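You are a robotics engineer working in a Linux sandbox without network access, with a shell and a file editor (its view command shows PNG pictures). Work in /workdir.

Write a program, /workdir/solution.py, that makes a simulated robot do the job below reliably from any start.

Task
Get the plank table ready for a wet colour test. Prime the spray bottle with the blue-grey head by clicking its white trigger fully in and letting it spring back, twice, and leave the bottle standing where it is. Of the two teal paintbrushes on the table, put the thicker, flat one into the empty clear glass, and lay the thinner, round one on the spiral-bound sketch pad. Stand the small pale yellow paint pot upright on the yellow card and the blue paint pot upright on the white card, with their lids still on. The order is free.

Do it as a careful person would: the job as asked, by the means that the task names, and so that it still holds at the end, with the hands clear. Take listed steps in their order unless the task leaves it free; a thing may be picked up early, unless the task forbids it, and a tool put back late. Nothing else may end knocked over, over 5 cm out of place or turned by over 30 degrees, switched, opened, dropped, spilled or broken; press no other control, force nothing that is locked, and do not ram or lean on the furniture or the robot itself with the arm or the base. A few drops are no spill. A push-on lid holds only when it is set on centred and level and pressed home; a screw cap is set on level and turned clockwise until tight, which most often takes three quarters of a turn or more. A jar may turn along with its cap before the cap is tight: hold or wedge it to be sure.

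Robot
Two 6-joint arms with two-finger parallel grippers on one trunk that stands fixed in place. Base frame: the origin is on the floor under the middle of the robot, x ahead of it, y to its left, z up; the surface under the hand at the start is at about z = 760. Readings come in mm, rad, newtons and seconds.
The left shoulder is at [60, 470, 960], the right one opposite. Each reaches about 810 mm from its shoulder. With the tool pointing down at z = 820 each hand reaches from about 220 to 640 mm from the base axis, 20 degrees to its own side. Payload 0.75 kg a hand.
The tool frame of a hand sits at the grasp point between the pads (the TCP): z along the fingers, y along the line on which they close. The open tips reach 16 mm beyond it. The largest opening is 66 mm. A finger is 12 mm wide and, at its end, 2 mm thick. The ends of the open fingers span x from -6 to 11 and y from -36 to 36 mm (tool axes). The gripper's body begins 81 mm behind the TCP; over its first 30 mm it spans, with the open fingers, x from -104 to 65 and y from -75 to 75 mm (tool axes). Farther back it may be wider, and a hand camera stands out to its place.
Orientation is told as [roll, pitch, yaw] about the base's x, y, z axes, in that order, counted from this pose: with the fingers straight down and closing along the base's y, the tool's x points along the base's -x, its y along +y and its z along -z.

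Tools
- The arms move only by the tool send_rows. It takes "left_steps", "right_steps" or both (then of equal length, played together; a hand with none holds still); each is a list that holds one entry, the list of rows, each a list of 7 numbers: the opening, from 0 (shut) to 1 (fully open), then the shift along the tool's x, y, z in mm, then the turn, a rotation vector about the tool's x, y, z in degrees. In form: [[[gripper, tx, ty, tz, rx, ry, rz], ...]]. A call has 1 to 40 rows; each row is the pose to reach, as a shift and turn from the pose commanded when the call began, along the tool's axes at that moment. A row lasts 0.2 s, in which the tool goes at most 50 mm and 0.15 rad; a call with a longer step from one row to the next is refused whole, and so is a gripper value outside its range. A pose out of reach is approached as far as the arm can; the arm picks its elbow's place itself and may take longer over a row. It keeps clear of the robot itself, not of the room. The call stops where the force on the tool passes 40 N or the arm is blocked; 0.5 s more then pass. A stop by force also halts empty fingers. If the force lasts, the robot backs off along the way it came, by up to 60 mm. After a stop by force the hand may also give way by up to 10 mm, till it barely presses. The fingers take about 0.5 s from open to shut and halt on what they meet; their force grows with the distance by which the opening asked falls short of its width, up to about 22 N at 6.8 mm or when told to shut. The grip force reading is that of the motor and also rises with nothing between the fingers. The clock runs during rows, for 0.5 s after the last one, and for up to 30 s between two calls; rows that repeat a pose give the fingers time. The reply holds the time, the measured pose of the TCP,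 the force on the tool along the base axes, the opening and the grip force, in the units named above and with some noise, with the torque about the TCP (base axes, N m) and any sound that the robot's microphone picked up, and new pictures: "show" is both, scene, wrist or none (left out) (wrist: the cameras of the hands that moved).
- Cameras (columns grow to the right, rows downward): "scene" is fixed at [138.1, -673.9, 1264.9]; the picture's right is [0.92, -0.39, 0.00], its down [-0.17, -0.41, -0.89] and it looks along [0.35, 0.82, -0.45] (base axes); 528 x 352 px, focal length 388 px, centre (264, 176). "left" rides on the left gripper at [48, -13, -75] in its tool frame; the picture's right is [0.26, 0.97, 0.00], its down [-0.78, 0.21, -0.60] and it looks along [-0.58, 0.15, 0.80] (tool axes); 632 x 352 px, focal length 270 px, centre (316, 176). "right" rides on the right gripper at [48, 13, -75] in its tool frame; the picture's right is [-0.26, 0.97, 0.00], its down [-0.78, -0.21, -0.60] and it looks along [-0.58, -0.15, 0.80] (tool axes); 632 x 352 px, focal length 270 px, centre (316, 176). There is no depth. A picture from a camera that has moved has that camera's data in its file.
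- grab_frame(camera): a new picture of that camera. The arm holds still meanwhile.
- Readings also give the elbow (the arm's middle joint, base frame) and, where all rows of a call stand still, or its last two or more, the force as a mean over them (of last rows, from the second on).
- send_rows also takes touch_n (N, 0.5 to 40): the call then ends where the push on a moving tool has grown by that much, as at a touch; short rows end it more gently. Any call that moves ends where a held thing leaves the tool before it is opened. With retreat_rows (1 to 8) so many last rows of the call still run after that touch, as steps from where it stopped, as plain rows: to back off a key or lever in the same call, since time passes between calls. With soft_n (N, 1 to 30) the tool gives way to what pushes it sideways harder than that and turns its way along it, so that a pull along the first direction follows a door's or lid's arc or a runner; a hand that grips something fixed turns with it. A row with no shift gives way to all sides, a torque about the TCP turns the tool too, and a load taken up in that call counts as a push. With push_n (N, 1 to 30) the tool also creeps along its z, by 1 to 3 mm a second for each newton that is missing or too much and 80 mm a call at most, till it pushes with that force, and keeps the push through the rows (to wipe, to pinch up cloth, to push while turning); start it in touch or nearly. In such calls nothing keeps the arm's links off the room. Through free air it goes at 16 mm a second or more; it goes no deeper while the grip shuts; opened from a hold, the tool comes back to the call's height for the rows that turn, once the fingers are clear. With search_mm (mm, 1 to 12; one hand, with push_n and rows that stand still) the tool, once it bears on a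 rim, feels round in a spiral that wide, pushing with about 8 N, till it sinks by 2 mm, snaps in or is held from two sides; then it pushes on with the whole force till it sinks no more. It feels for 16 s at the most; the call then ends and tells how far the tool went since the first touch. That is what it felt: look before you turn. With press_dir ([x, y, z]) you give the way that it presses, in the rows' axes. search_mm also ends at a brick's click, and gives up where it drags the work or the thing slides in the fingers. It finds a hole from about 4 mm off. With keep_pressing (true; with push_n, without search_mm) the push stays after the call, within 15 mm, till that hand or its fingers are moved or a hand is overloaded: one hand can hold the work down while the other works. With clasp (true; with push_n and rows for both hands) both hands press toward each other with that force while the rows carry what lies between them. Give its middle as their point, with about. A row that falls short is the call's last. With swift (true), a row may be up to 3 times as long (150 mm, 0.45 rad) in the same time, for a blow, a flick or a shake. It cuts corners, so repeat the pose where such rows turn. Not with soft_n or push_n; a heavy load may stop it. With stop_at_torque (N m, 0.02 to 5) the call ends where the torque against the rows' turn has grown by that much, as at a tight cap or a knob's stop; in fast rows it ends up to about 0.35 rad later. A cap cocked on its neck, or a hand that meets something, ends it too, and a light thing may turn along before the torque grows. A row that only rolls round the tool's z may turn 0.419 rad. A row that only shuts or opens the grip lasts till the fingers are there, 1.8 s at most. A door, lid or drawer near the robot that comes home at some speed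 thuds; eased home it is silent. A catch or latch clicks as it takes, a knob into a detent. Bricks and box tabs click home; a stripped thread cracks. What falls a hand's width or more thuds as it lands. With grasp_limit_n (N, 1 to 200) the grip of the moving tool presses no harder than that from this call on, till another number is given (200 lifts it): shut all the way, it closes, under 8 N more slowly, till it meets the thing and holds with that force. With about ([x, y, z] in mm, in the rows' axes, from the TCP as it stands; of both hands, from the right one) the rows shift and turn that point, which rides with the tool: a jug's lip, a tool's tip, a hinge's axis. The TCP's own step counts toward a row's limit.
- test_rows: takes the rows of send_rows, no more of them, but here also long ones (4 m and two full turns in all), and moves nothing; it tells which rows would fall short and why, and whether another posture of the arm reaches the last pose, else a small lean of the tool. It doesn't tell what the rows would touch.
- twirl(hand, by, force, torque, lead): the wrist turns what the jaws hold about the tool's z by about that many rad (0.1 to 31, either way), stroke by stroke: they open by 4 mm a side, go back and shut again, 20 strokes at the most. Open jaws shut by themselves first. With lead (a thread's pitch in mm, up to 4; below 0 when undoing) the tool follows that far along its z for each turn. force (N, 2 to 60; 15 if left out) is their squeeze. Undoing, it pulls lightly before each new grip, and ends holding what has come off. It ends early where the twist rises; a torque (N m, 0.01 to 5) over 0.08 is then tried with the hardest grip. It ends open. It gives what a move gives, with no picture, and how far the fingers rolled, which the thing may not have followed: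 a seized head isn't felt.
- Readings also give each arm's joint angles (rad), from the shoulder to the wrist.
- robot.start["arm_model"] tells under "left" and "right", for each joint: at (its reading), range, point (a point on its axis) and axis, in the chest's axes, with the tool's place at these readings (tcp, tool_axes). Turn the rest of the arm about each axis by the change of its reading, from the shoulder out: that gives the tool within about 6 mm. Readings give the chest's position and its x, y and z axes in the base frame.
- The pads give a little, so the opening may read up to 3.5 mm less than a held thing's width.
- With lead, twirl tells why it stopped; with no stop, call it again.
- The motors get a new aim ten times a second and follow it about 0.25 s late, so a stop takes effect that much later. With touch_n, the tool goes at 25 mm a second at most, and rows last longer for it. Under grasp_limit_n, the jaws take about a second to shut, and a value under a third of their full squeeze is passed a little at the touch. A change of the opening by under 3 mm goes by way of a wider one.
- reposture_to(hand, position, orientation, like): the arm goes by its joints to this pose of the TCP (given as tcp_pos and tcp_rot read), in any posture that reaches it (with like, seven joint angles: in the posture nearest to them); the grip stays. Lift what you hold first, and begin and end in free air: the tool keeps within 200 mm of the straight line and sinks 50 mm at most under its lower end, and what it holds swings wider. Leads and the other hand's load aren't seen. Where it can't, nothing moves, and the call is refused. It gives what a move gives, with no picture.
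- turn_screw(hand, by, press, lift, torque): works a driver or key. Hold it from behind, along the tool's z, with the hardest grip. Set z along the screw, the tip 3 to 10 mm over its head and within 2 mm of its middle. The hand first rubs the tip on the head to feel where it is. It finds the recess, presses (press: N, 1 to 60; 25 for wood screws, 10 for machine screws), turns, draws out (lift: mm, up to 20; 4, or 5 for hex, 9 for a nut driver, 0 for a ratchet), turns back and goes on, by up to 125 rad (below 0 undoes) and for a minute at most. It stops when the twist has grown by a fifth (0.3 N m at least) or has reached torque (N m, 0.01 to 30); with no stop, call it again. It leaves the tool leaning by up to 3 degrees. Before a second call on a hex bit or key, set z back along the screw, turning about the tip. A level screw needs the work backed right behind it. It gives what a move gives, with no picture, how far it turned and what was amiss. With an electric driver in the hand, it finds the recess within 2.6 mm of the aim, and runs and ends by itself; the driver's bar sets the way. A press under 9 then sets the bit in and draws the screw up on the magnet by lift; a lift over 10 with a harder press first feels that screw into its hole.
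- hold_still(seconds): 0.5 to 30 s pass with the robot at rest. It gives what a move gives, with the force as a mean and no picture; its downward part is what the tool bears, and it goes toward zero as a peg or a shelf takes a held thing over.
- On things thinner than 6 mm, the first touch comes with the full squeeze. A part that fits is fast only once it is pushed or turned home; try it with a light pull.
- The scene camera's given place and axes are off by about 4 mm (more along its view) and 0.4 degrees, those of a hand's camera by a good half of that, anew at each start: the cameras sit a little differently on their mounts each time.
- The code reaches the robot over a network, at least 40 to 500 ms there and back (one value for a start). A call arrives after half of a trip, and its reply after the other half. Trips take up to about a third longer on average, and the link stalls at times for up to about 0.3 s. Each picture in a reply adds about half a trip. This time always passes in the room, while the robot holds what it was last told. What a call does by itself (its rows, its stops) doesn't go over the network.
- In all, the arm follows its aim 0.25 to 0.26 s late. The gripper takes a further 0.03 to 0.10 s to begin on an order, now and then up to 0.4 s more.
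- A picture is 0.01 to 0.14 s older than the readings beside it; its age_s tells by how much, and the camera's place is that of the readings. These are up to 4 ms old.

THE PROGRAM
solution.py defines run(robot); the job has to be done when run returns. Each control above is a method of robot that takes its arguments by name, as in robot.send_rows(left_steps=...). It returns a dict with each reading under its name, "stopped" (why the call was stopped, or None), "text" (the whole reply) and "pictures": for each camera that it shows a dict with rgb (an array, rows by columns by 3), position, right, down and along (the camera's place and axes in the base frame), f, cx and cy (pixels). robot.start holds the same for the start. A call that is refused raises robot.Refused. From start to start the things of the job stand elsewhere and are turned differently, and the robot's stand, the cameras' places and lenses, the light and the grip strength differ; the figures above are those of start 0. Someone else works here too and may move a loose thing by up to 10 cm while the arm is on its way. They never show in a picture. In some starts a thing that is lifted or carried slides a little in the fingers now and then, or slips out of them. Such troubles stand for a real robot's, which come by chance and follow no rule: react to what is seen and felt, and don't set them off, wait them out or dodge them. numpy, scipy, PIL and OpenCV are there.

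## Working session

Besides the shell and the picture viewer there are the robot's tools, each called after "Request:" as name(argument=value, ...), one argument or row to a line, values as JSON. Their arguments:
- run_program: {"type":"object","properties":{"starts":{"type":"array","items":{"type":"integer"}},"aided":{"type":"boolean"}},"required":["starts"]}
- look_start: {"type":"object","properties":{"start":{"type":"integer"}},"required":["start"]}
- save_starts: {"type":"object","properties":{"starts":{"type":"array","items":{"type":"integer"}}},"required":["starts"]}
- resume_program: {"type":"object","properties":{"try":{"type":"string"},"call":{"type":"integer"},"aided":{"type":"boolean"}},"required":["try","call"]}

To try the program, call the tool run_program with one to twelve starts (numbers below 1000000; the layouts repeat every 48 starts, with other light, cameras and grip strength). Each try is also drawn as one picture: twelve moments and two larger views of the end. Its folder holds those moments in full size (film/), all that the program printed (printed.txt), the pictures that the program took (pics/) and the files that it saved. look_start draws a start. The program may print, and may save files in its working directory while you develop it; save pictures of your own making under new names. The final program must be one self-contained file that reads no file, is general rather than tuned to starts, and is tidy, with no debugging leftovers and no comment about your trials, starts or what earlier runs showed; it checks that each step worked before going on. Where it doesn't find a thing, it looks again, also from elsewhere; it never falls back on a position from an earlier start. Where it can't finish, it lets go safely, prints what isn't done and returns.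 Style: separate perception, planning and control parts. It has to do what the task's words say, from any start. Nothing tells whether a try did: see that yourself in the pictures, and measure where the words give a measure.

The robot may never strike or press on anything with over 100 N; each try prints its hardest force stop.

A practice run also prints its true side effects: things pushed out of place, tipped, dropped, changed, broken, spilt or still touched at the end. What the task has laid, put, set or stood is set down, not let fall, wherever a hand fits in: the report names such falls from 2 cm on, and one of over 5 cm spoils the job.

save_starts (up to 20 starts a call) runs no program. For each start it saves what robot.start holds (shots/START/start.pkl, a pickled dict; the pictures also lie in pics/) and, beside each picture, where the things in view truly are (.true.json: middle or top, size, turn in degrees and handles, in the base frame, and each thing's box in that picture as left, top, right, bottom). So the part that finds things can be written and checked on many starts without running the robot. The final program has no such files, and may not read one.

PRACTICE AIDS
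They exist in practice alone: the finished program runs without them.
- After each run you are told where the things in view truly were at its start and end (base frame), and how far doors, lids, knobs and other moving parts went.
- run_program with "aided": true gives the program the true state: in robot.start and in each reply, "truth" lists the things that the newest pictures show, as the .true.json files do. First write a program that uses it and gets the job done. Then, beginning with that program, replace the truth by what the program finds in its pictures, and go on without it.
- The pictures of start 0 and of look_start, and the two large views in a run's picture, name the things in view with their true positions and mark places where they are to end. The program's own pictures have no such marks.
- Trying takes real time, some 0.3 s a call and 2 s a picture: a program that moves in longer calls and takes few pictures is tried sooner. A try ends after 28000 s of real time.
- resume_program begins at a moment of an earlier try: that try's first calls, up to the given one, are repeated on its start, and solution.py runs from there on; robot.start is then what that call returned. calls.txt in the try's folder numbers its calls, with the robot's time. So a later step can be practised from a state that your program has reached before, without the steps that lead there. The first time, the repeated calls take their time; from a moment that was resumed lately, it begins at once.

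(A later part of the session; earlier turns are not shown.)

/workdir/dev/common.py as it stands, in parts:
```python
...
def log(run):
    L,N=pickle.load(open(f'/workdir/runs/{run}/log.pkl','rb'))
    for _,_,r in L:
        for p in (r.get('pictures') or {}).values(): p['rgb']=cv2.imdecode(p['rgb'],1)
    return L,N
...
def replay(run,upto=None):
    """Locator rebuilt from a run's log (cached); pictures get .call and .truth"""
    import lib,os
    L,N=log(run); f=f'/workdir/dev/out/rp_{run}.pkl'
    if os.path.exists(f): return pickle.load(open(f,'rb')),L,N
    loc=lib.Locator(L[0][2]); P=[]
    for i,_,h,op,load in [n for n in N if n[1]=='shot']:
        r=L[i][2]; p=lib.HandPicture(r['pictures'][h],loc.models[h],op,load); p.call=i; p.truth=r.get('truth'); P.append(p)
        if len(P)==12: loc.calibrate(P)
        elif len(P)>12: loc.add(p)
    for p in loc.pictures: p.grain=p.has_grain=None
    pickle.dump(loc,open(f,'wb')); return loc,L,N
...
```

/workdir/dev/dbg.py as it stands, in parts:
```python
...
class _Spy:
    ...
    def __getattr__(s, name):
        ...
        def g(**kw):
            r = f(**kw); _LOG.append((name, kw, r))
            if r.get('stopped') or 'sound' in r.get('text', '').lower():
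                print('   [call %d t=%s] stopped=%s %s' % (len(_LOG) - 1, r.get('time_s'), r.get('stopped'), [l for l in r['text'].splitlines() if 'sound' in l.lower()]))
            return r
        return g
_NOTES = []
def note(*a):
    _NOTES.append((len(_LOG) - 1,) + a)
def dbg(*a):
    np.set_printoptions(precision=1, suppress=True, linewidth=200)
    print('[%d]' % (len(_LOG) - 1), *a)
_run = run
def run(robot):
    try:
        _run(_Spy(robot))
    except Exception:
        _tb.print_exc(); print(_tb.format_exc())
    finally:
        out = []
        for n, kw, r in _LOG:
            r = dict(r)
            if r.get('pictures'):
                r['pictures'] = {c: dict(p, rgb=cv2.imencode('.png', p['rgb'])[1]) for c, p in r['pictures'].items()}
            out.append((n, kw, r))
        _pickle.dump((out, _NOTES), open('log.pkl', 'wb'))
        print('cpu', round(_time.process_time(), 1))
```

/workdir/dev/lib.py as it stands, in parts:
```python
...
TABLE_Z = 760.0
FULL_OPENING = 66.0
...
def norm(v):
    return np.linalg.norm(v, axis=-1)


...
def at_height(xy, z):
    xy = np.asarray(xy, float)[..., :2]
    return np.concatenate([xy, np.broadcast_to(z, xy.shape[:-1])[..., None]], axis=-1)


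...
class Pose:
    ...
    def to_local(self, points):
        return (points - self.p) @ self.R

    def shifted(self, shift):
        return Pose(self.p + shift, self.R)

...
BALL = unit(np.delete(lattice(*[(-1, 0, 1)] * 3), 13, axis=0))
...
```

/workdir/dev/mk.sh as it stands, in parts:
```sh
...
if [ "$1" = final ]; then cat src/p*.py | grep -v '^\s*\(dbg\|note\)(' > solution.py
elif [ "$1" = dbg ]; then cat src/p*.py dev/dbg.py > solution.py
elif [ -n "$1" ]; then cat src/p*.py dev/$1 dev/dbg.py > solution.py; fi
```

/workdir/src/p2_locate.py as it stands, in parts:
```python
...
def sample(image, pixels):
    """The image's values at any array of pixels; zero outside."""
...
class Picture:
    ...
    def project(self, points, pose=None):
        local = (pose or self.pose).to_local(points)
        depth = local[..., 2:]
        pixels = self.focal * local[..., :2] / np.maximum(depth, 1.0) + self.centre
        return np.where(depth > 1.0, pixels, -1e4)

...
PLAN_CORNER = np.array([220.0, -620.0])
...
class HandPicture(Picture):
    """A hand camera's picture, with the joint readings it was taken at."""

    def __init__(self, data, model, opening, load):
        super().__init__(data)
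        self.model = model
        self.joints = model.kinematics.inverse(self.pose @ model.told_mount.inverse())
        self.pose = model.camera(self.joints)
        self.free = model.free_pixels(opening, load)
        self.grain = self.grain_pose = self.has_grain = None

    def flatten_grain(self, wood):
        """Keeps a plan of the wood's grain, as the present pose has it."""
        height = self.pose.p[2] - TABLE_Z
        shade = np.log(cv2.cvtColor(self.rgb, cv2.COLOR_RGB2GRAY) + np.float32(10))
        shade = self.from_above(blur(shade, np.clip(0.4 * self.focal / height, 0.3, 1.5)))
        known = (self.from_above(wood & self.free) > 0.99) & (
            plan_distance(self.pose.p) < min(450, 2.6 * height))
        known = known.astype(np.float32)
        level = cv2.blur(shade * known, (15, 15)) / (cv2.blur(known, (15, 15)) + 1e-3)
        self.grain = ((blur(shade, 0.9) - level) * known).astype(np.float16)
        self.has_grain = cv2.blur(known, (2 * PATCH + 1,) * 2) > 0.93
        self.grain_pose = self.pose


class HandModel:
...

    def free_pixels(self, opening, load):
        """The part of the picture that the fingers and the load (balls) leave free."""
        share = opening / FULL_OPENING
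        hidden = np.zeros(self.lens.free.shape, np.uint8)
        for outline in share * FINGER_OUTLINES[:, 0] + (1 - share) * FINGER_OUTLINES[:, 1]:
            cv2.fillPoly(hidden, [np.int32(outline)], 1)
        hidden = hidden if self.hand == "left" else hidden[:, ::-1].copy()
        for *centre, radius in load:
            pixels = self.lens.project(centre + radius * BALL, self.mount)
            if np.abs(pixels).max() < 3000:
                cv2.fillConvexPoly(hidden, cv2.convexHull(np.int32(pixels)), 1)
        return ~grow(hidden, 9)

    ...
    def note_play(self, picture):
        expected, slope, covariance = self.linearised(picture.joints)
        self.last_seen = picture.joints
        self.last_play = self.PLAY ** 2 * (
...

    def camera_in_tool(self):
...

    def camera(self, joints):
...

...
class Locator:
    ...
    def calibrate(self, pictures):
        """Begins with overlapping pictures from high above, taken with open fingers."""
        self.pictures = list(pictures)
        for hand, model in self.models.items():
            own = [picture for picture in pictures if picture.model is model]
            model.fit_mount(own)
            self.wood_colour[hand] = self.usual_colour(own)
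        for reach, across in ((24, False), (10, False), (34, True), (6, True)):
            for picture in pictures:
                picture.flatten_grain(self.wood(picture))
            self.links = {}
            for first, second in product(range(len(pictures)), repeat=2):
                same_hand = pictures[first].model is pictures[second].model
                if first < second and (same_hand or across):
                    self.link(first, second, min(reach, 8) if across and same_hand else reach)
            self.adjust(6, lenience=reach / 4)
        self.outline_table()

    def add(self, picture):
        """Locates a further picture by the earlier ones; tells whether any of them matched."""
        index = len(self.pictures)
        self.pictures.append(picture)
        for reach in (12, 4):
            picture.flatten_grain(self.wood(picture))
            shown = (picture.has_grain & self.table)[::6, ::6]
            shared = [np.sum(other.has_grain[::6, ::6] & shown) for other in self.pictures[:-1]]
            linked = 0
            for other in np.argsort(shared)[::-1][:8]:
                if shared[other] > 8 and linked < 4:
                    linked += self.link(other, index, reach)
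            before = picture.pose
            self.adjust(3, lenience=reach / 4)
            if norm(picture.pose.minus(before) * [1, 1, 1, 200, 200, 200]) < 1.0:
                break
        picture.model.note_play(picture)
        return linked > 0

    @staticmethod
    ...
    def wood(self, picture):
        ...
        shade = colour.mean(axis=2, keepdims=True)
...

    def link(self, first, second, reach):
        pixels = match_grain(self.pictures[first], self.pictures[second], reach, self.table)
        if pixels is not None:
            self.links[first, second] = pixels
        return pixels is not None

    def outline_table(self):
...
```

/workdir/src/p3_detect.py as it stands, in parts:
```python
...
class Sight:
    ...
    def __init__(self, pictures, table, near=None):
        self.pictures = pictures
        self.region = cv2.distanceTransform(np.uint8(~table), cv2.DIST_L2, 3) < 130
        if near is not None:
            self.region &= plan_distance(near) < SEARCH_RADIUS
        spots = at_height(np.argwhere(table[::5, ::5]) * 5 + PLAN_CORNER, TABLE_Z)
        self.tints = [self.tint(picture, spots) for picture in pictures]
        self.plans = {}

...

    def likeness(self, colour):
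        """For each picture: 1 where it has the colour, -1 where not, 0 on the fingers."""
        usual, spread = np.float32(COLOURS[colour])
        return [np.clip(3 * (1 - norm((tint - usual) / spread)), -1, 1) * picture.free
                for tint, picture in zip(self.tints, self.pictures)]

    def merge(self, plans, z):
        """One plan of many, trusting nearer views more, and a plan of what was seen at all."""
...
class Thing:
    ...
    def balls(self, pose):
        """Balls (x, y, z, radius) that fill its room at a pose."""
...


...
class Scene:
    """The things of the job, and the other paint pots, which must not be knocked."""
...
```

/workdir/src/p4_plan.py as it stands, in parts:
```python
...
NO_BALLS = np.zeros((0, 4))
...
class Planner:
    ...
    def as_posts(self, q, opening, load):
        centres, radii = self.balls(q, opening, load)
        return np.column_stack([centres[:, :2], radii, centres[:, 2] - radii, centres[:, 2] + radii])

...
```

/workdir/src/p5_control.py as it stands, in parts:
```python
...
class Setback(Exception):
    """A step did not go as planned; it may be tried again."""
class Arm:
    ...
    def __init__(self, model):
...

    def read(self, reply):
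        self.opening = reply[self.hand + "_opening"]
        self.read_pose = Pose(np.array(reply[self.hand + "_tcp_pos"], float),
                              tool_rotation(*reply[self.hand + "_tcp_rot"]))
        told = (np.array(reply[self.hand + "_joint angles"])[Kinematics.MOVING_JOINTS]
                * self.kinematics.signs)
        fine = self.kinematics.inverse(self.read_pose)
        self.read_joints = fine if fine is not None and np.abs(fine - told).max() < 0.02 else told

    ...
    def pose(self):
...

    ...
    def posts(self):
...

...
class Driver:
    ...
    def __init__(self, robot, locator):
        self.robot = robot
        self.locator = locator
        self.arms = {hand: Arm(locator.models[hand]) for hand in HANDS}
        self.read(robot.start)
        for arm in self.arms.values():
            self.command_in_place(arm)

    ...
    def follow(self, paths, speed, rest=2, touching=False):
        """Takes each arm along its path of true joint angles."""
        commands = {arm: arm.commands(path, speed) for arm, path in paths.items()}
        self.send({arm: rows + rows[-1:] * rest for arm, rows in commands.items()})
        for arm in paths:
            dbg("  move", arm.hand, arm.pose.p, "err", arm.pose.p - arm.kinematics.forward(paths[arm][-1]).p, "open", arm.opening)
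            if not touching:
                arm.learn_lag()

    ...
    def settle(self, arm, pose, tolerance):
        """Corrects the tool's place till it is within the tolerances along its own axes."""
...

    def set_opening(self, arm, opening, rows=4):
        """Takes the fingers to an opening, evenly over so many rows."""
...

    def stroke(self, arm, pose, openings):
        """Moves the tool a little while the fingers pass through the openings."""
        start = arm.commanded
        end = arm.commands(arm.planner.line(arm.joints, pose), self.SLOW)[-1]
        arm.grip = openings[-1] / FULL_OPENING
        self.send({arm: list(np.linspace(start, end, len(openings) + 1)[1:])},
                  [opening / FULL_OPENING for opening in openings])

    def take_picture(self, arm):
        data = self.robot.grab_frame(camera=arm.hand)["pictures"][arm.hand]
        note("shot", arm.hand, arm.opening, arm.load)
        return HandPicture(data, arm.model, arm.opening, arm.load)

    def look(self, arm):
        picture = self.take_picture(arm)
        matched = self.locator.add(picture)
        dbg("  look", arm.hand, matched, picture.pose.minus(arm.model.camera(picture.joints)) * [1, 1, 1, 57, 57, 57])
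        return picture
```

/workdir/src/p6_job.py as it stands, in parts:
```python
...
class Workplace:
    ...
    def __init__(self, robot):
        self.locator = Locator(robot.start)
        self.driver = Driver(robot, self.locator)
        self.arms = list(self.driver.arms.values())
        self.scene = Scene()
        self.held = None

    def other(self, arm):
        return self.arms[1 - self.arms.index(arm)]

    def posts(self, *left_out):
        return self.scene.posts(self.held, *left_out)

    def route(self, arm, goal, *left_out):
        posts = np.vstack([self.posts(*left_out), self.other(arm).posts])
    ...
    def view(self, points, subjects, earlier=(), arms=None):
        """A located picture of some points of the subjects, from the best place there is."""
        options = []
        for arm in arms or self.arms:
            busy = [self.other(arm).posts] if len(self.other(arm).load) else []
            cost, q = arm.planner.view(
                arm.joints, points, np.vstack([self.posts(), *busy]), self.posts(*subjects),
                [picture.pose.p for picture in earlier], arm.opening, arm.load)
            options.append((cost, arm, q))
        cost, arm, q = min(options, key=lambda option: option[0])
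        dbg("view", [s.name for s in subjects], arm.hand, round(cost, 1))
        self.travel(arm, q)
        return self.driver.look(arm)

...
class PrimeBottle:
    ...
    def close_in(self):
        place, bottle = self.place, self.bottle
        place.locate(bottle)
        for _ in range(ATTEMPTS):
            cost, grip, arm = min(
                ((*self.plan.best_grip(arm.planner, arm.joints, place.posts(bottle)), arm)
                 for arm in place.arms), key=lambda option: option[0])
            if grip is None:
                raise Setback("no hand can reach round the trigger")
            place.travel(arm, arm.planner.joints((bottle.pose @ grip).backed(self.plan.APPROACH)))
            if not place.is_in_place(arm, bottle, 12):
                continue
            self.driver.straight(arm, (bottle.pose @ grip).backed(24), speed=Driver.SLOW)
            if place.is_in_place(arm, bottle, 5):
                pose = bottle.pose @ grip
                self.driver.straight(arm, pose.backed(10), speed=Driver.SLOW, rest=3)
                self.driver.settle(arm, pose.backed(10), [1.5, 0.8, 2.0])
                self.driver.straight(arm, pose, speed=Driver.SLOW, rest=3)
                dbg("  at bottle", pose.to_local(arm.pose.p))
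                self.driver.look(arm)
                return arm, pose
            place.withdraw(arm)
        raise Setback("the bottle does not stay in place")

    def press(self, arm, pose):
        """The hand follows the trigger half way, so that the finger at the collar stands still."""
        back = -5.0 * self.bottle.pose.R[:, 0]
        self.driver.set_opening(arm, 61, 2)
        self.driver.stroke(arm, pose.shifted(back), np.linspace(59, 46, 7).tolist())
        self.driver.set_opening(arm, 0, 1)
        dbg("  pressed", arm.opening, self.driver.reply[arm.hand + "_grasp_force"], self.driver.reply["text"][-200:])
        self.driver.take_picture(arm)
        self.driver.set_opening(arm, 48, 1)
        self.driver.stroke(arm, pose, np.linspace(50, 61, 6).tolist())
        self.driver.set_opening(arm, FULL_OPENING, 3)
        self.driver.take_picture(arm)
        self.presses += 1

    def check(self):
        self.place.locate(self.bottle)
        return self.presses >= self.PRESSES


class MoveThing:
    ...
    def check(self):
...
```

```bash
cd /workdir; python3 - <<'E'
def sub(f,*pairs):
    s=open(f).read()
    for a,b in zip(pairs[::2],pairs[1::2]):
        assert s.count(a)==1,(f,a,s.count(a)); s=s.replace(a,b)
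    open(f,'w').write(s)
open('dev/ed.py','w').write('''def sub(f,*pairs):
    f='/workdir/src/'+f; s=open(f).read()
    for a,b in zip(pairs[::2],pairs[1::2]):
        assert s.count(a)==1,(f,a,s.count(a)); s=s.replace(a,b)
    open(f,'w').write(s)
def span(f,a,b,new):
    f='/workdir/src/'+f; s=open(f).read(); assert s.count(a)==1,(f,a,s.count(a))
    i=s.index(a); j=s.index(b,i) if b else len(s); open(f,'w').write(s[:i]+new+s[j:])
''')
import sys; sys.path.insert(0,'dev')
from ed import *
span('p2_locate.py',"    def __init__(self, data, model, opening, load):","    def flatten_grain",'''    def __init__(self, data, model, joints, free):
        super().__init__(data)
        self.model, self.joints, self.free = model, joints, free
        self.pose = model.camera(joints)
        self.grain = self.grain_pose = self.has_grain = self.wood_colour = None

''')
span('p2_locate.py',"    def free_pixels(self","        share = opening",'''    def free_pixels(self, opening, balls):
        """The part of the picture that the fingers and balls in the tool frame leave free."""
''')
sub('p2_locate.py','''        for *centre, radius in load:
            pixels = self.lens.project(centre + radius * BALL, self.mount)''','''        for *centre, radius in balls:
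            pixels = self.lens.project(centre + radius * BALL, self.camera_in_tool())''',
'''        self.outline_table()

''','''        self.outline_table()
        for picture in pictures:
            self.measure_wood(picture)

''',
'''        picture.model.note_play(picture)
''','''        picture.model.note_play(picture)
        self.measure_wood(picture)
''',
'''    def link(self, first''','''    def measure_wood(self, picture):
        """The colour of the nearby wood, by which the picture's other colours are judged."""
        spots = at_height(np.argwhere(self.table[::5, ::5]) * 5 + PLAN_CORNER, TABLE_Z)
        pixels = picture.project(spots[norm(spots - picture.pose.p) < 520])
        pixels = pixels[sample(self.wood(picture) & picture.free, pixels) > 0.99]
        picture.wood_colour = (np.median(sample(picture.rgb, pixels), axis=0) if len(pixels) > 60
                               else self.wood_colour[picture.model.hand])

    def link(self, first''')
span('p3_detect.py',"        spots = at_height(np.argwhere(table[::5, ::5])","    def likeness",'''        self.tints = [self.tint(picture) for picture in pictures]
        self.plans = {}

    @staticmethod
    def tint(picture):
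        red, green, blue = cv2.split(np.log((picture.rgb + np.float32(4))
                                            / (picture.wood_colour + np.float32(4))))
        return cv2.merge([red - green, blue - green, (red + green + blue) / 3])

''')
span('p5_control.py',"    def take_picture(self, arm):","    def look(",'''    def take_picture(self, arm):
        data = self.robot.grab_frame(camera=arm.hand)["pictures"][arm.hand]
        other = self.other(arm)
        centres, radii = other.planner.balls(other.joints, other.opening, NO_BALLS)
        in_the_way = np.vstack([arm.load, np.column_stack([arm.pose.to_local(centres), radii])])
        note("shot", arm.hand, arm.opening, in_the_way, arm.read_joints)
        return HandPicture(data, arm.model, arm.read_joints,
                           arm.model.free_pixels(arm.opening, in_the_way))

''')
sub('p5_control.py','''    def read(self, reply):
        self.reply = reply
''','''    def other(self, arm):
        return next(other for other in self.arms.values() if other is not arm)

    def read(self, reply):
        self.reply = reply
        self.clicks += str(reply.get("heard")).count("click")
''','''        self.locator = locator
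''','''        self.locator = locator
        self.clicks = 0
''','''            if not touching:
''','''            note("move", arm.hand, paths[arm][-1] - paths[arm][0], arm.way, arm.read_joints - arm.commanded, arm.joints - paths[arm][-1], touching, len(arm.load), speed, arm.joints, arm.lag.copy())
            if not touching:
''')
sub('p6_job.py','''    def other(self, arm):
        return self.arms[1 - self.arms.index(arm)]

''','','''        self.scene = Scene()
''','''        self.other = self.driver.other
        self.scene = Scene()
''','''np.vstack([self.posts(), *busy]), self.posts(*subjects),
                [picture''','''np.vstack([self.posts(), *busy]),
                np.vstack([self.posts(*subjects), *busy]),
                [picture''',
'''                dbg("  at bottle", pose.to_local(arm.pose.p))
                self.driver.look(arm)
''','''                self.driver.settle(arm, pose, 2.5)
                dbg("  at bottle", pose.to_local(arm.pose.p))
''')
span('p6_job.py',"        back = -5.0 * self.bottle","    def check(self):",'''        driver, clicks = self.driver, self.driver.clicks
        driver.set_opening(arm, 61, 2)
        driver.stroke(arm, pose.shifted(-5.0 * self.bottle.pose.R[:, 0]), np.linspace(59, 46, 7))
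        if driver.clicks == clicks:
            driver.set_opening(arm, 0, 1)
        dbg("  pressed", arm.opening, driver.reply[arm.hand + "_grasp_force"], driver.clicks - clicks)
        driver.stroke(arm, pose, np.linspace(48, 62, 7))
        driver.set_opening(arm, FULL_OPENING, 3)
        if driver.clicks == clicks:
            raise Setback("the trigger did not click")
        self.presses += 1

''')
sub('p5_control.py',"[opening / FULL_OPENING for opening in openings])","(openings / FULL_OPENING).tolist())")
sub('p4_plan.py',"        return np.column_stack([centres[:, :2], radii, centres[:, 2] - radii, centres[:, 2] + radii])","        heights = centres[:, 2]\n        return np.column_stack([centres[:, :2], radii, heights - radii, heights + radii])")
s=open('dev/common.py').read()
s=s.replace("for i,_,h,op,load in","for i,_,h,op,load,q in").replace("loc.models[h],op,load)","loc.models[h],q,loc.models[h].free_pixels(op,load))")
open('dev/common.py','w').write(s)
s=open('dev/dbg.py').read()
s=s.replace("'sound' in r.get('text', '').lower()","r.get('heard')").replace("[l for l in r['text'].splitlines() if 'sound' in l.lower()]","r.get('heard')")
s=s.replace("_tb.print_exc(); print(_tb.format_exc())","print(_tb.format_exc()[-500:])")
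s=s.replace("    print('[%d]' % (len(_LOG) - 1), *a)","    print('[%d]' % (len(_LOG) - 1), *a, file=_DBG, flush=True)")
s=s.replace("_NOTES = []","_NOTES = []\n_DBG = open('dbg.txt', 'w')")
s=s.replace("                print('   [call %d t=%s] stopped=%s %s' % (len(_LOG) - 1, r.get('time_s'), r.get('stopped'), r.get('heard')))","                dbg('!! t=%s stopped=%s heard=%s' % (r.get('time_s'), r.get('stopped'), r.get('heard')))")
open('dev/dbg.py','w').write(s)
E
dev/mk.sh dbg; rm dev/out/rp_*
```

```text
(no output)
```

Request:
run_program(
  starts=[8,0],
  aided=true,
)

```text
start 8: the program ran to its end; ended at 417 s after 157 calls; force stops 0; side effects: none; picture: runs/008_start8/film.png
truly, at the start (base frame, mm): spray bottle trigger middle [485.0, 128.0, 928.0], turned to -0.0 degrees (shut 0.0, open 20.0); flat paintbrush middle [620.0, 328.0, 767.0], turned -32.0 degrees; mixing glass middle [598.0, 217.0, 797.0], turned 109.0 degrees; round paintbrush middle [427.0, -159.0, 764.0], turned -16.0 degrees; sketch pad middle [645.0, -109.0, 769.0], turned 6.0 degrees; paint pot middle [450.0, 250.0, 770.0], turned 90.0 degrees; painting card middle [420.0, 352.0, 760.0], turned -10.0 degrees; paint pot middle [470.0, -40.0, 770.0], turned 90.0 degrees; painting card middle [381.0, -25.0, 760.0], turned 109.0 degrees; paint pot lid middle [470.0, -40.0, 781.0], turned 90.0 degrees; water spray bottle middle [485.0, 101.0, 864.0], turned 90.0 degrees; paint pot lid middle [420.0, -265.0, 781.0], turned -69.0 degrees; paint pot middle [420.0, -265.0, 770.0], turned -69.0 degrees; paint pot lid middle [450.0, 250.0, 781.0], turned 90.0 degrees; paint pot lid middle [455.0, -330.0, 781.0], turned -136.0 degrees; paint pot middle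 [455.0, -330.0, 770.0], turned -136.0 degrees
truly, at the end (base frame, mm): spray bottle trigger middle [487.0, 124.0, 928.0], turned to -0.0 degrees (shut 0.0, open 20.0); flat paintbrush middle [595.0, 186.0, 847.0], turned -91.0 degrees; mixing glass middle [598.0, 217.0, 797.0], turned 109.0 degrees; round paintbrush middle [643.0, -118.0, 776.0], turned 51.0 degrees; sketch pad middle [645.0, -110.0, 769.0], turned 6.0 degrees; painting card middle [420.0, 352.0, 760.0], turned -10.0 degrees; paint pot middle [380.0, -25.0, 771.0], turned 94.0 degrees; painting card middle [381.0, -25.0, 760.0], turned 109.0 degrees; ink pad middle [415.0, -545.0, 766.0], turned 94.0 degrees; paint pot lid middle [450.0, -450.0, 781.0], turned 90.0 degrees; paint pot lid middle [425.0, -390.0, 781.0], turned 157.0 degrees; paint pot middle [450.0, -450.0, 770.0], turned 90.0 degrees; paint pot middle [425.0, -390.0, 770.0], turned 157.0 degrees; paint pot lid middle [420.0, 349.0, 782.0], turned 113.0 degrees; paint pot lid middle [455.0, -330.0, 781.0], turned -136.0 degrees; sponge middle [420.0, -720.0, 776.0]
truly, parts that move: spray bottle trigger turns from 0 (shut) to 20 (open) degrees: -0 at the start, -0 to 20 on the way, -0 at the end; top page turns from 0 (shut) to 182 (open) degrees: -0 at the start, -0 to -0 on the way, -0 at the end; sharpener crank turns from 0 (shut) to 360 (open) degrees: 0 at the start, 0 to 0 on the way, 0 at the end
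cpu 53.3

start 0: the program ran to its end; ended at 330 s after 129 calls; force stops 0; side effects: none; picture: runs/008_start0/film.png
truly, at the start (base frame, mm): spray bottle trigger middle [485.0, 78.0, 928.0], turned to -0.0 degrees (shut 0.0, open 20.0); flat paintbrush middle [375.0, 290.0, 767.0], turned -90.0 degrees; mixing glass middle [572.0, 73.0, 797.0], turned 6.0 degrees; round paintbrush middle [395.0, -220.0, 764.0], turned -21.0 degrees; sketch pad middle [657.0, -101.0, 769.0], turned -173.0 degrees; paint pot middle [450.0, 200.0, 770.0], turned 90.0 degrees; painting card middle [373.0, 102.0, 760.0], turned 96.0 degrees; paint pot middle [470.0, -90.0, 770.0], turned 90.0 degrees; painting card middle [379.0, -89.0, 760.0], turned -100.0 degrees; paint pot lid middle [470.0, -90.0, 781.0], turned 90.0 degrees; water spray bottle middle [485.0, 51.0, 864.0], turned 90.0 degrees; paint pot lid middle [420.0, -315.0, 781.0], turned -69.0 degrees; paint pot middle [420.0, -315.0, 770.0], turned -69.0 degrees; paint pot lid middle [455.0, -380.0, 781.0], turned -136.0 degrees; paint pot middle [455.0, -380.0, 770.0], turned -136.0 degrees; paint pot lid middle [425.0, -440.0, 781.0], turned 157.0 degrees
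truly, at the end (base frame, mm): spray bottle trigger middle [485.0, 73.0, 928.0], turned to -0.0 degrees (shut 0.0, open 20.0); flat paintbrush middle [375.0, 290.0, 767.0], turned -90.0 degrees; mixing glass middle [572.0, 73.0, 797.0], turned 6.0 degrees; sketch pad middle [655.0, -101.0, 769.0], turned -173.0 degrees; paint pot middle [374.0, 98.0, 771.0], turned 66.0 degrees; painting card middle [373.0, 102.0, 760.0], turned 96.0 degrees; paint pot middle [383.0, -90.0, 771.0], turned 95.0 degrees; painting card middle [382.0, -86.0, 760.0], turned -100.0 degrees; paint pot lid middle [374.0, 98.0, 781.0], turned 66.0 degrees; paint pot lid middle [450.0, -500.0, 781.0], turned 90.0 degrees; paint pot lid middle [425.0, -440.0, 781.0], turned 157.0 degrees; water spray bottle middle [484.0, 46.0, 864.0], turned 89.0 degrees; ink pad middle [415.0, -595.0, 766.0], turned 94.0 degrees; paint pot middle [425.0, -440.0, 770.0], turned 157.0 degrees; paint pot lid middle [455.0, -380.0, 781.0], turned -136.0 degrees; paint pot middle [455.0, -380.0, 770.0], turned -136.0 degrees
truly, parts that move: spray bottle trigger turns from 0 (shut) to 20 (open) degrees: -0 at the start, -0 to 19.5 on the way, -0 at the end; top page turns from 0 (shut) to 182 (open) degrees: -0 at the start, -0 to -0 on the way, -0 at the end
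Traceback (most recent call last):
  File "solution.py", line 1920, in run
    _run(_Spy(robot))
    ~~~~^^^^^^^^^^^^^
  File "solution.py", line 1889, in run
    step.do()
    ~~~~~~~^^
  File "solution.py", line 1733, in do
    self.pick()
    ~~~~~~~~~^^
  File "solution.py", line 1762, in pick
    raise Setback(f"the {thing.name} does not stay in place")
<run_path>.Setback: the flat brush does not stay in place

cpu 56.3
```

```bash
cd /workdir; ls; wc -l src/*.py dev/*.py; ls runs; cat runs/008_start0/dbg.txt | tail -60
```

```text
dev
pics
runs
shots
solution.py
src
start0
    21 src/p0_head.py
   164 src/p1_geometry.py
   383 src/p2_locate.py
   428 src/p3_detect.py
   324 src/p4_plan.py
   200 src/p5_control.py
   372 src/p6_job.py
    26 dev/ba0.py
    98 dev/ba1.py
    32 dev/base0.py
    55 dev/bot0.py
    10 dev/bot1.py
    15 dev/br0.py
    27 dev/col.py
    15 dev/col2.py
    51 dev/common.py
    14 dev/creep.py
    39 dev/dbg.py
    29 dev/det0.py
     8 dev/ed.py
    16 dev/exp1.py
    24 dev/exp2.py
    17 dev/fit0.py
    17 dev/gl0.py
    17 dev/gl1.py
    19 dev/kin0.py
  1895 dev/lib.py
    21 dev/loc.py
     9 dev/mount0.py
    15 dev/mount1.py
    10 dev/pad0.py
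    24 dev/plan0.py
    26 dev/tips.py
    22 dev/tips2.py
  4443 total
003_start2
004_start0
004_start1
004_start10
004_start13
004_start14
004_start19
004_start25
004_start3
004_start5
004_start6
004_start8
004_start9
005_start8
006_start8
007_start8
008_start0
008_start8
[101]   move right [ 645.  -100.7  790.6] err [-0.7  1.   2.5] open 7.5
[101]   set down [-0.7  1.   1.5] 7.5
[103]   move right [ 613.  -120.8  845.8] err [-2.1  1.2 -6.5] open 36.2
[104] view ['round brush', 'sketch pad'] right 2.0
[106]   move right [575.7 -82.3 906.5] err [-3.3 -0.2 -7.3] open 65.7
[107]   look right True [ 0.5  0.7  0.7  0.1 -0.2 -0. ]
[107]       flat sketch pad [653.5 -89.5] 96 0.8 0.78 True
[107]       flat sketch pad [653.2 -94.5] 97 0.79 0.78 True
[107]       flat sketch pad [ 639.5 -119. ] 7 0.6 0.45 True
[107]   found sketch pad (array([653.5, -89.5, 760. ]), 96, 'moved', array([-2.,  5.,  0.]))
[107]       flat round brush [676.5 -68. ] 54 0.77 0.77 True
[107]   found round brush (array([676.5, -68. , 772. ]), 54, 'moved', array([-1.2, -1.2, -0.1]))
[107] ===== check True
[107] ===== put the flat brush into the glass
[107] pick flat brush left 1.0
[109]   move right [ 339.7 -519.9 1057. ] err [-0.3  0.1  7. ] open 65.7
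[111]   move left [372.2 271.3 848.9] err [ 0.8 -0.2  2. ] open 66.1
[112]   look left True [-0.3  0.6 -0.9  0.2  0.1 -0.1]
[112]       flat flat brush [371.2 258. ] 270 0.85 0.71 True
[112]   found flat brush (array([371.2, 258. , 760. ]), -90, 'moved', array([0., 0., 0.]))
[113]   move left [370.7 270.8 811.1] err [-0.5 -0.7  0.2] open 66.1
[114]   look left True [-0.2  0.4 -0.4  0.2  0.1  0.1]
[114]       flat flat brush [371.2 258. ] 270 0.83 0.7 False
[114]   found flat brush None
[115]   move left [370.5 270.8 866.9] err [-0.5 -0.  -4.4] open 66.1
[115] view ['flat brush'] left 1.4
[116]   move left [366.9 327.5 853.5] err [2.4 0.1 3.4] open 66.1
[117]   look left True [ 0.3  1.2 -0.3  0.1  0.   0. ]
[117]       flat flat brush [371.8 256.8] 269 0.82 0.82 True
[117]   found flat brush (array([371.8, 256.8, 760. ]), -91, 'moved', array([ 0.5, -1.2,  0. ]))
[117] pick flat brush left 0.9
[118]   move left [370.5 269.  847.4] err [-1.5 -1.3  0.5] open 66.1
[119]   look left True [-0.3  0.3 -0.2  0.1 -0.   0. ]
[119]       flat flat brush [371.2 258. ] 270 0.84 0.7 False
[119]   found flat brush None
[119] view ['flat brush'] left 1.4
[120]   move left [364.3 325.  850.1] err [-1.  -1.2 -0.1] open 66.1
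[121]   look left True [ 0.5  1.  -0.2  0.1 -0.   0. ]
[121]       flat flat brush [372.  256.2] 269 0.83 0.83 True
[121]   found flat brush (array([372. , 256.2, 760. ]), -91, 'moved', array([ 0.2, -0.5,  0. ]))
[121] pick flat brush left 0.9
[122]   move left [373.1 270.6 846.2] err [ 0.8  0.8 -0.7] open 66.1
[123]   look left True [-0.3  0.2 -0.2  0.1 -0.   0. ]
[123]       flat flat brush [371.5 257. ] 270 0.84 0.7 False
[123]   found flat brush None
[123] view ['flat brush'] left 1.4
[124]   move left [365.1 326.6 850. ] err [-0.6  1.  -0.2] open 66.1
[125]   look left True [ 0.4  0.7 -0.2  0.1  0.   0. ]
[125]       flat flat brush [371.8 256.2] 269 0.83 0.83 True
[125]   found flat brush (array([371.8, 256.2, 760. ]), -91, 'moved', array([-0.2,  0. ,  0. ]))
[125] pick flat brush left 0.9
[126]   move left [372.  269.1 848.4] err [ 0.1 -0.6  1.5] open 66.1
[127]   look left True [-0.2  0.1 -0.2  0.  -0.   0. ]
[127]       flat flat brush [371.5 257. ] 270 0.84 0.7 False
[127]   found flat brush None
[127] view ['flat brush'] left 1.4
[128]   move left [366.7 325.4 849.5] err [ 1.4 -0.2 -0.7] open 66.1
[129]   look left True [ 0.5  0.8 -0.1  0.   0.   0.1]
[129]       flat flat brush [371.8 256.8] 269 0.82 0.82 True
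[129]   found flat brush (array([371.8, 256.8, 760. ]), -91, 'moved', array([0. , 0.5, 0. ]))
```

```bash
cd /workdir; cat src/p6_job.py
```

```text
# ======================================================================================
# The job
# ======================================================================================

# Poses of the left hand (x, y, z, roll, pitch, yaw in degrees); the right hand mirrors them.
SURVEY_POSES = ((330, 310, 1035, 0, 0, 5), (335, 180, 1035, 0, 0, -15),
                (440, 175, 1035, 0, 5, 15), (540, 200, 1030, 0, -15, -30),
                (520, 320, 1020, -12, -5, -45), (430, 310, 1010, 10, 10, 25))
REST_POSE = (340, 520, 1050, 0, 0, 0)
ATTEMPTS = 4


def mirrored(arm, x, y, z, roll, pitch, yaw):
    side = 1 if arm.hand == "left" else -1
    return Pose(np.array([x, side * y, z], float),
                tool_rotation(side * roll * DEG, pitch * DEG, side * yaw * DEG))


def distance_between(first, second, points):
    """How far some points of a thing are apart between two of its poses, at the most."""
    return KDTree(first.to_base(points)).query(second.to_base(points))[0].max()


class Workplace:
    """Travelling and looking among the things on the table."""

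    def __init__(self, robot):
        self.locator = Locator(robot.start)
        self.driver = Driver(robot, self.locator)
        self.arms = list(self.driver.arms.values())
        self.other = self.driver.other
        self.scene = Scene()
        self.held = None

    def posts(self, *left_out):
        return self.scene.posts(self.held, *left_out)

    def route(self, arm, goal, *left_out):
        posts = np.vstack([self.posts(*left_out), self.other(arm).posts])
        return arm.planner.route(arm.joints, goal, posts, arm.opening, arm.load)

    def travel(self, arm, goal):
        """Takes an arm to joint angles, with the other one out of the way unless it is busy."""
        if not len(self.other(arm).load):
            self.rest(self.other(arm))
        self.sweep(arm, goal)

    def sweep(self, arm, goal):
        path = None if goal is None else self.route(arm, goal)
        if path is None:
            raise Setback(f"the {arm.hand} arm has no clear way")
        self.driver.follow({arm: path}, Driver.STEADY if len(arm.load) else Driver.FAST)

    def rest(self, arm):
        goal = arm.planner.joints(mirrored(arm, *REST_POSE))
        if norm(arm.joints - goal) > 0.2:
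            self.sweep(arm, goal)

    def sight(self, pictures, near=None):
        return Sight(pictures, self.locator.table, near)

    def survey(self):
        """Looks over the whole table with the free hands and finds all things."""
        first = not self.locator.pictures
        pictures = []
        for numbers in SURVEY_POSES:
            paths = {}
            for arm in self.arms:
                goal = arm.planner.joints(mirrored(arm, *numbers))
                path = None if len(arm.load) else self.route(arm, goal)
                if path is not None:
                    paths[arm] = path
            if paths:
                self.driver.follow(paths, Driver.FAST)
            pictures += [(self.driver.take_picture if first else self.driver.look)(arm)
                         for arm in paths]
        if first:
            self.locator.calibrate(pictures)
        self.scene.find_all(self.sight(pictures))
        dbg("survey", [(t.name, t.pose and t.pose.p.round().tolist()) for t in self.scene.things])

    def view(self, points, subjects, earlier=(), arms=None):
        """A located picture of some points of the subjects, from the best place there is."""
        options = []
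        for arm in arms or self.arms:
            busy = [self.other(arm).posts] if len(self.other(arm).load) else []
            cost, q = arm.planner.view(
                arm.joints, points, np.vstack([self.posts(), *busy]),
                np.vstack([self.posts(*subjects), *busy]),
                [picture.pose.p for picture in earlier], arm.opening, arm.load)
            options.append((cost, arm, q))
        cost, arm, q = min(options, key=lambda option: option[0])
        dbg("view", [s.name for s in subjects], arm.hand, round(cost, 1))
        self.travel(arm, q)
        return self.driver.look(arm)

    def locate(self, thing):
        """Finds a thing afresh, in a view that was aimed at where it then proves to be."""
        for _ in range(2):
            pictures = []
            while thing.pose is not None and len(pictures) < 3:
                aimed = thing.pose
                pictures.append(self.view(aimed.to_base(thing.outline), [thing], pictures))
                if self.recognise(thing, pictures):
                    if distance_between(aimed, thing.pose, thing.outline) < 20:
                        return
            self.survey()
        raise Setback(f"the {thing.name} is not to be seen")

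    def recognise(self, thing, pictures):
        """Updates a thing's pose if the pictures show it near where it was."""
        pose = thing.find(self.sight(pictures, thing.pose.p))
        dbg("  found", thing.name, pose and (pose.p, round(azimuth(pose.R[:, 0]) / DEG), "moved", pose.p - thing.pose.p))
        thing.pose = pose or thing.pose
        return pose is not None

    def is_in_place(self, arm, thing, tolerance):
        """Looks from where the hand is, and tells whether the thing is where it was thought."""
        before = thing.pose
        if not self.recognise(thing, [self.driver.look(arm)]):
            self.withdraw(arm)
            self.locate(thing)
            return False
        return distance_between(before, thing.pose, thing.outline) < tolerance

    def withdraw(self, arm):
        """Backs the fingers out from between the things, and opens them if they are empty."""
        for distance in (60, 35):
            if arm.planner.clearance(arm.joints, self.posts(), arm.opening, arm.load) > 40:
                break
            q = arm.planner.joints(arm.pose.backed(distance))
            if q is not None and arm.planner.clearance(q, Thing.posts, working=True) > 0:
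                self.driver.straight(arm, arm.pose.backed(distance))
        if not len(arm.load) and arm.grip < 1:
            self.driver.set_opening(arm, FULL_OPENING)


class PrimeBottle:
    description = "prime the spray bottle twice"
    PRESSES = 2

    def __init__(self, place):
        self.place, self.driver = place, place.driver
        self.bottle = place.scene.bottle
        self.plan = Priming(self.bottle)
        self.presses = 0

    def do(self):
        if self.presses < self.PRESSES:
            arm, pose = self.close_in()
            while self.presses < self.PRESSES:
                self.press(arm, pose)
            self.driver.straight(arm, pose.backed(self.plan.APPROACH), speed=Driver.SLOW)

    def close_in(self):
        place, bottle = self.place, self.bottle
        place.locate(bottle)
        for _ in range(ATTEMPTS):
            cost, grip, arm = min(
                ((*self.plan.best_grip(arm.planner, arm.joints, place.posts(bottle)), arm)
                 for arm in place.arms), key=lambda option: option[0])
            if grip is None:
                raise Setback("no hand can reach round the trigger")
            place.travel(arm, arm.planner.joints((bottle.pose @ grip).backed(self.plan.APPROACH)))
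            if not place.is_in_place(arm, bottle, 12):
                continue
            self.driver.straight(arm, (bottle.pose @ grip).backed(24), speed=Driver.SLOW)
            if place.is_in_place(arm, bottle, 5):
                pose = bottle.pose @ grip
                self.driver.straight(arm, pose.backed(10), speed=Driver.SLOW, rest=3)
                self.driver.settle(arm, pose.backed(10), [1.5, 0.8, 2.0])
                self.driver.straight(arm, pose, speed=Driver.SLOW, rest=3)
                self.driver.settle(arm, pose, 2.5)
                dbg("  at bottle", pose.to_local(arm.pose.p))
                return arm, pose
            place.withdraw(arm)
        raise Setback("the bottle does not stay in place")

    def press(self, arm, pose):
        """The hand follows the trigger half way, so that the finger at the collar stands still."""
        driver, clicks = self.driver, self.driver.clicks
        driver.set_opening(arm, 61, 2)
        driver.stroke(arm, pose.shifted(-5.0 * self.bottle.pose.R[:, 0]), np.linspace(59, 46, 7))
        if driver.clicks == clicks:
            driver.set_opening(arm, 0, 1)
        dbg("  pressed", arm.opening, driver.reply[arm.hand + "_grasp_force"], driver.clicks - clicks)
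        driver.stroke(arm, pose, np.linspace(48, 62, 7))
        driver.set_opening(arm, FULL_OPENING, 3)
        if driver.clicks == clicks:
            raise Setback("the trigger did not click")
        self.presses += 1

    def check(self):
        self.place.locate(self.bottle)
        return self.presses >= self.PRESSES


class MoveThing:
    """Picks a thing up and sets it down in its place."""

    def __init__(self, description, place, plan):
        self.description = description
        self.place, self.driver, self.plan = place, place.driver, plan
        self.thing, self.target = plan.thing, plan.target
        self.arm = self.in_hand = None

    def do(self):
        for thing in (self.thing, self.target):
            if thing.pose is None:
                self.place.locate(thing)
        self.pick()
        self.set_down(self.bring())

    def check(self):
        place = self.place
        points = self.target.pose.to_base(self.target.outline)
        picture = place.view(points, [self.thing, self.target])
        for thing in (self.target, self.thing):
            if not place.recognise(thing, [picture]):
                place.locate(thing)
        return self.plan.holds()

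    def pick(self):
        place, plan, thing = self.place, self.plan, self.thing
        for _ in range(ATTEMPTS):
            cost, grip, arm = min(
                ((*plan.best_grip(arm.planner, arm.joints, place.posts(thing),
                                  place.posts(thing, self.target)), arm)
                 for arm in place.arms), key=lambda option: option[0])
            if grip is None:
                raise Setback(f"no hand can take the {thing.name} to the {self.target.name}")
            dbg("pick", thing.name, arm.hand, round(cost, 1))
            place.travel(arm, arm.planner.joints((thing.pose @ grip).backed(plan.APPROACH)))
            if not place.is_in_place(arm, thing, 12):
                continue
            self.driver.straight(arm, (thing.pose @ grip).backed(34))
            if place.is_in_place(arm, thing, 8):
                return self.grasp(arm, grip)
            place.withdraw(arm)
        raise Setback(f"the {thing.name} does not stay in place")

    def grasp(self, arm, grip):
        driver, pose = self.driver, self.thing.pose @ grip
        if self.plan.opening < FULL_OPENING:
            driver.set_opening(arm, self.plan.opening)
        driver.straight(arm, pose.backed(5), speed=Driver.SLOW, rest=3)
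        driver.settle(arm, pose.backed(5), [2.0, 1.5, 2.0])
        driver.straight(arm, pose, speed=Driver.SLOW, rest=3, touching=True)
        driver.set_opening(arm, 0, 8)
        dbg("  grasped", arm.opening, pose.to_local(arm.pose.p))
        self.arm = arm
        self.hold(grip.inverse().shifted(-pose.to_local(arm.pose.p) * [1, 0, 1]))
        self.check_hold()
        driver.straight(arm, pose.shifted(self.plan.HOVER), speed=Driver.SLOW)
        self.check_hold()

    def hold(self, in_hand):
        self.in_hand = in_hand
        self.arm.load, self.place.held = self.thing.balls(in_hand), self.thing

    def let_go(self):
        self.arm.load, self.place.held, self.in_hand = NO_BALLS, None, None

    def is_held(self):
        return -7 < self.arm.opening - self.plan.width < 4

    def check_hold(self):
        if not self.is_held():
            raise Setback(f"the {self.thing.name} is not between the fingers")

    def bring(self):
        """Carries the thing to where it waits over its goal, which is returned."""
        arm, place = self.arm, self.place
        for _ in range(ATTEMPTS):
            _, goal = self.plan.best_goal(arm.planner, arm.joints, self.in_hand,
                                          place.posts(self.target))
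            if goal is None:
                raise Setback(f"the {self.target.name} is out of reach")
            waiting = (goal.pose @ self.in_hand.inverse()).shifted(goal.waiting)
            place.travel(arm, arm.planner.joints(waiting))
            self.check_hold()
            if self.is_lined_up():
                return goal
        raise Setback(f"the {self.target.name} does not stay in place")

    def is_lined_up(self):
        if self.target.stays(self.place.sight([self.driver.look(self.arm)])):
            return True
        self.place.locate(self.target)
        return False

    def set_down(self, goal):
        arm, driver = self.arm, self.driver
        pose = goal.pose @ self.in_hand.inverse()
        near = pose.shifted(6 * unit(goal.waiting))
        driver.straight(arm, near, speed=1.5 * Driver.SLOW, rest=3)
        driver.settle(arm, near, 2.0)
        driver.straight(arm, pose.shifted(-UP), speed=Driver.SLOW, rest=3, touching=True)
        dbg("  set down", arm.pose.p - pose.p, arm.opening)
        self.check_hold()
        self.release(goal.pose)

    def release(self, resting):
        self.driver.set_opening(self.arm, self.plan.opening, 7)
        self.let_go()
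        self.thing.pose = resting
        self.driver.straight(self.arm, self.arm.pose.backed(self.plan.APPROACH),
                             speed=1.5 * Driver.SLOW)
        self.place.withdraw(self.arm)


class LayBrush(MoveThing):
    def release(self, resting):
        self.thing.level = TABLE_Z + self.target.height
        super().release(resting)


class StandBrush(MoveThing):
    def is_lined_up(self):
        """The free hand looks at the glass and at how the brush now sits in the fingers."""
        place, brush, glass = self.place, self.thing, self.target
        self.driver.look(self.arm)
        expected, before = self.arm.pose @ self.in_hand, glass.pose
        points = np.vstack([before.to_base(glass.outline), expected.to_base(brush.outline)])
        picture = place.view(points, [glass], arms=[place.other(self.arm)])
        if not place.recognise(glass, [picture]):
            place.locate(glass)
            return False
        seen = brush.find_in_hand(place.sight([picture]), expected,
                                  self.arm.pose.to_base(np.array([2.5, 0, 10])))
        dbg("  in hand", seen and distance_between(seen, expected, brush.outline))
        if seen is not None and distance_between(seen, expected, brush.outline) > 6:
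            self.hold(self.arm.pose.inverse() @ seen)
            return False
        return norm(glass.pose.p - before.p) < 5

    def check(self):
        place, brush, glass = self.place, self.thing, self.target
        pictures = []
        for _ in range(2):
            points = np.vstack([glass.pose.to_base(glass.outline),
                                brush.pose.to_base(brush.outline)])
            pictures.append(place.view(points, [brush, glass], pictures))
        if not place.recognise(glass, pictures):
            place.locate(glass)
        pose = brush.find_in_glass(place.sight(pictures), glass.pose)
        brush.pose = pose or brush.pose
        return pose is not None


def run(robot):
    place = Workplace(robot)
    scene = place.scene
    place.survey()
    steps = [
        PrimeBottle(place),
        MoveThing("stand the yellow pot on the yellow card", place,
                  PotOnCard(scene.yellow_pot, scene.yellow_card)),
        MoveThing("stand the blue pot on the white card", place,
                  PotOnCard(scene.blue_pot, scene.white_card)),
        LayBrush("lay the round brush on the sketch pad", place,
                 BrushOnPad(scene.round_brush, scene.pad)),
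        StandBrush("put the flat brush into the glass", place,
                   BrushInGlass(scene.flat_brush, scene.glass))]
    for step in steps:
        dbg("=====", step.description)
        step.do()
        dbg("===== check", step.check())
    for arm in place.arms:
        place.rest(arm)
```

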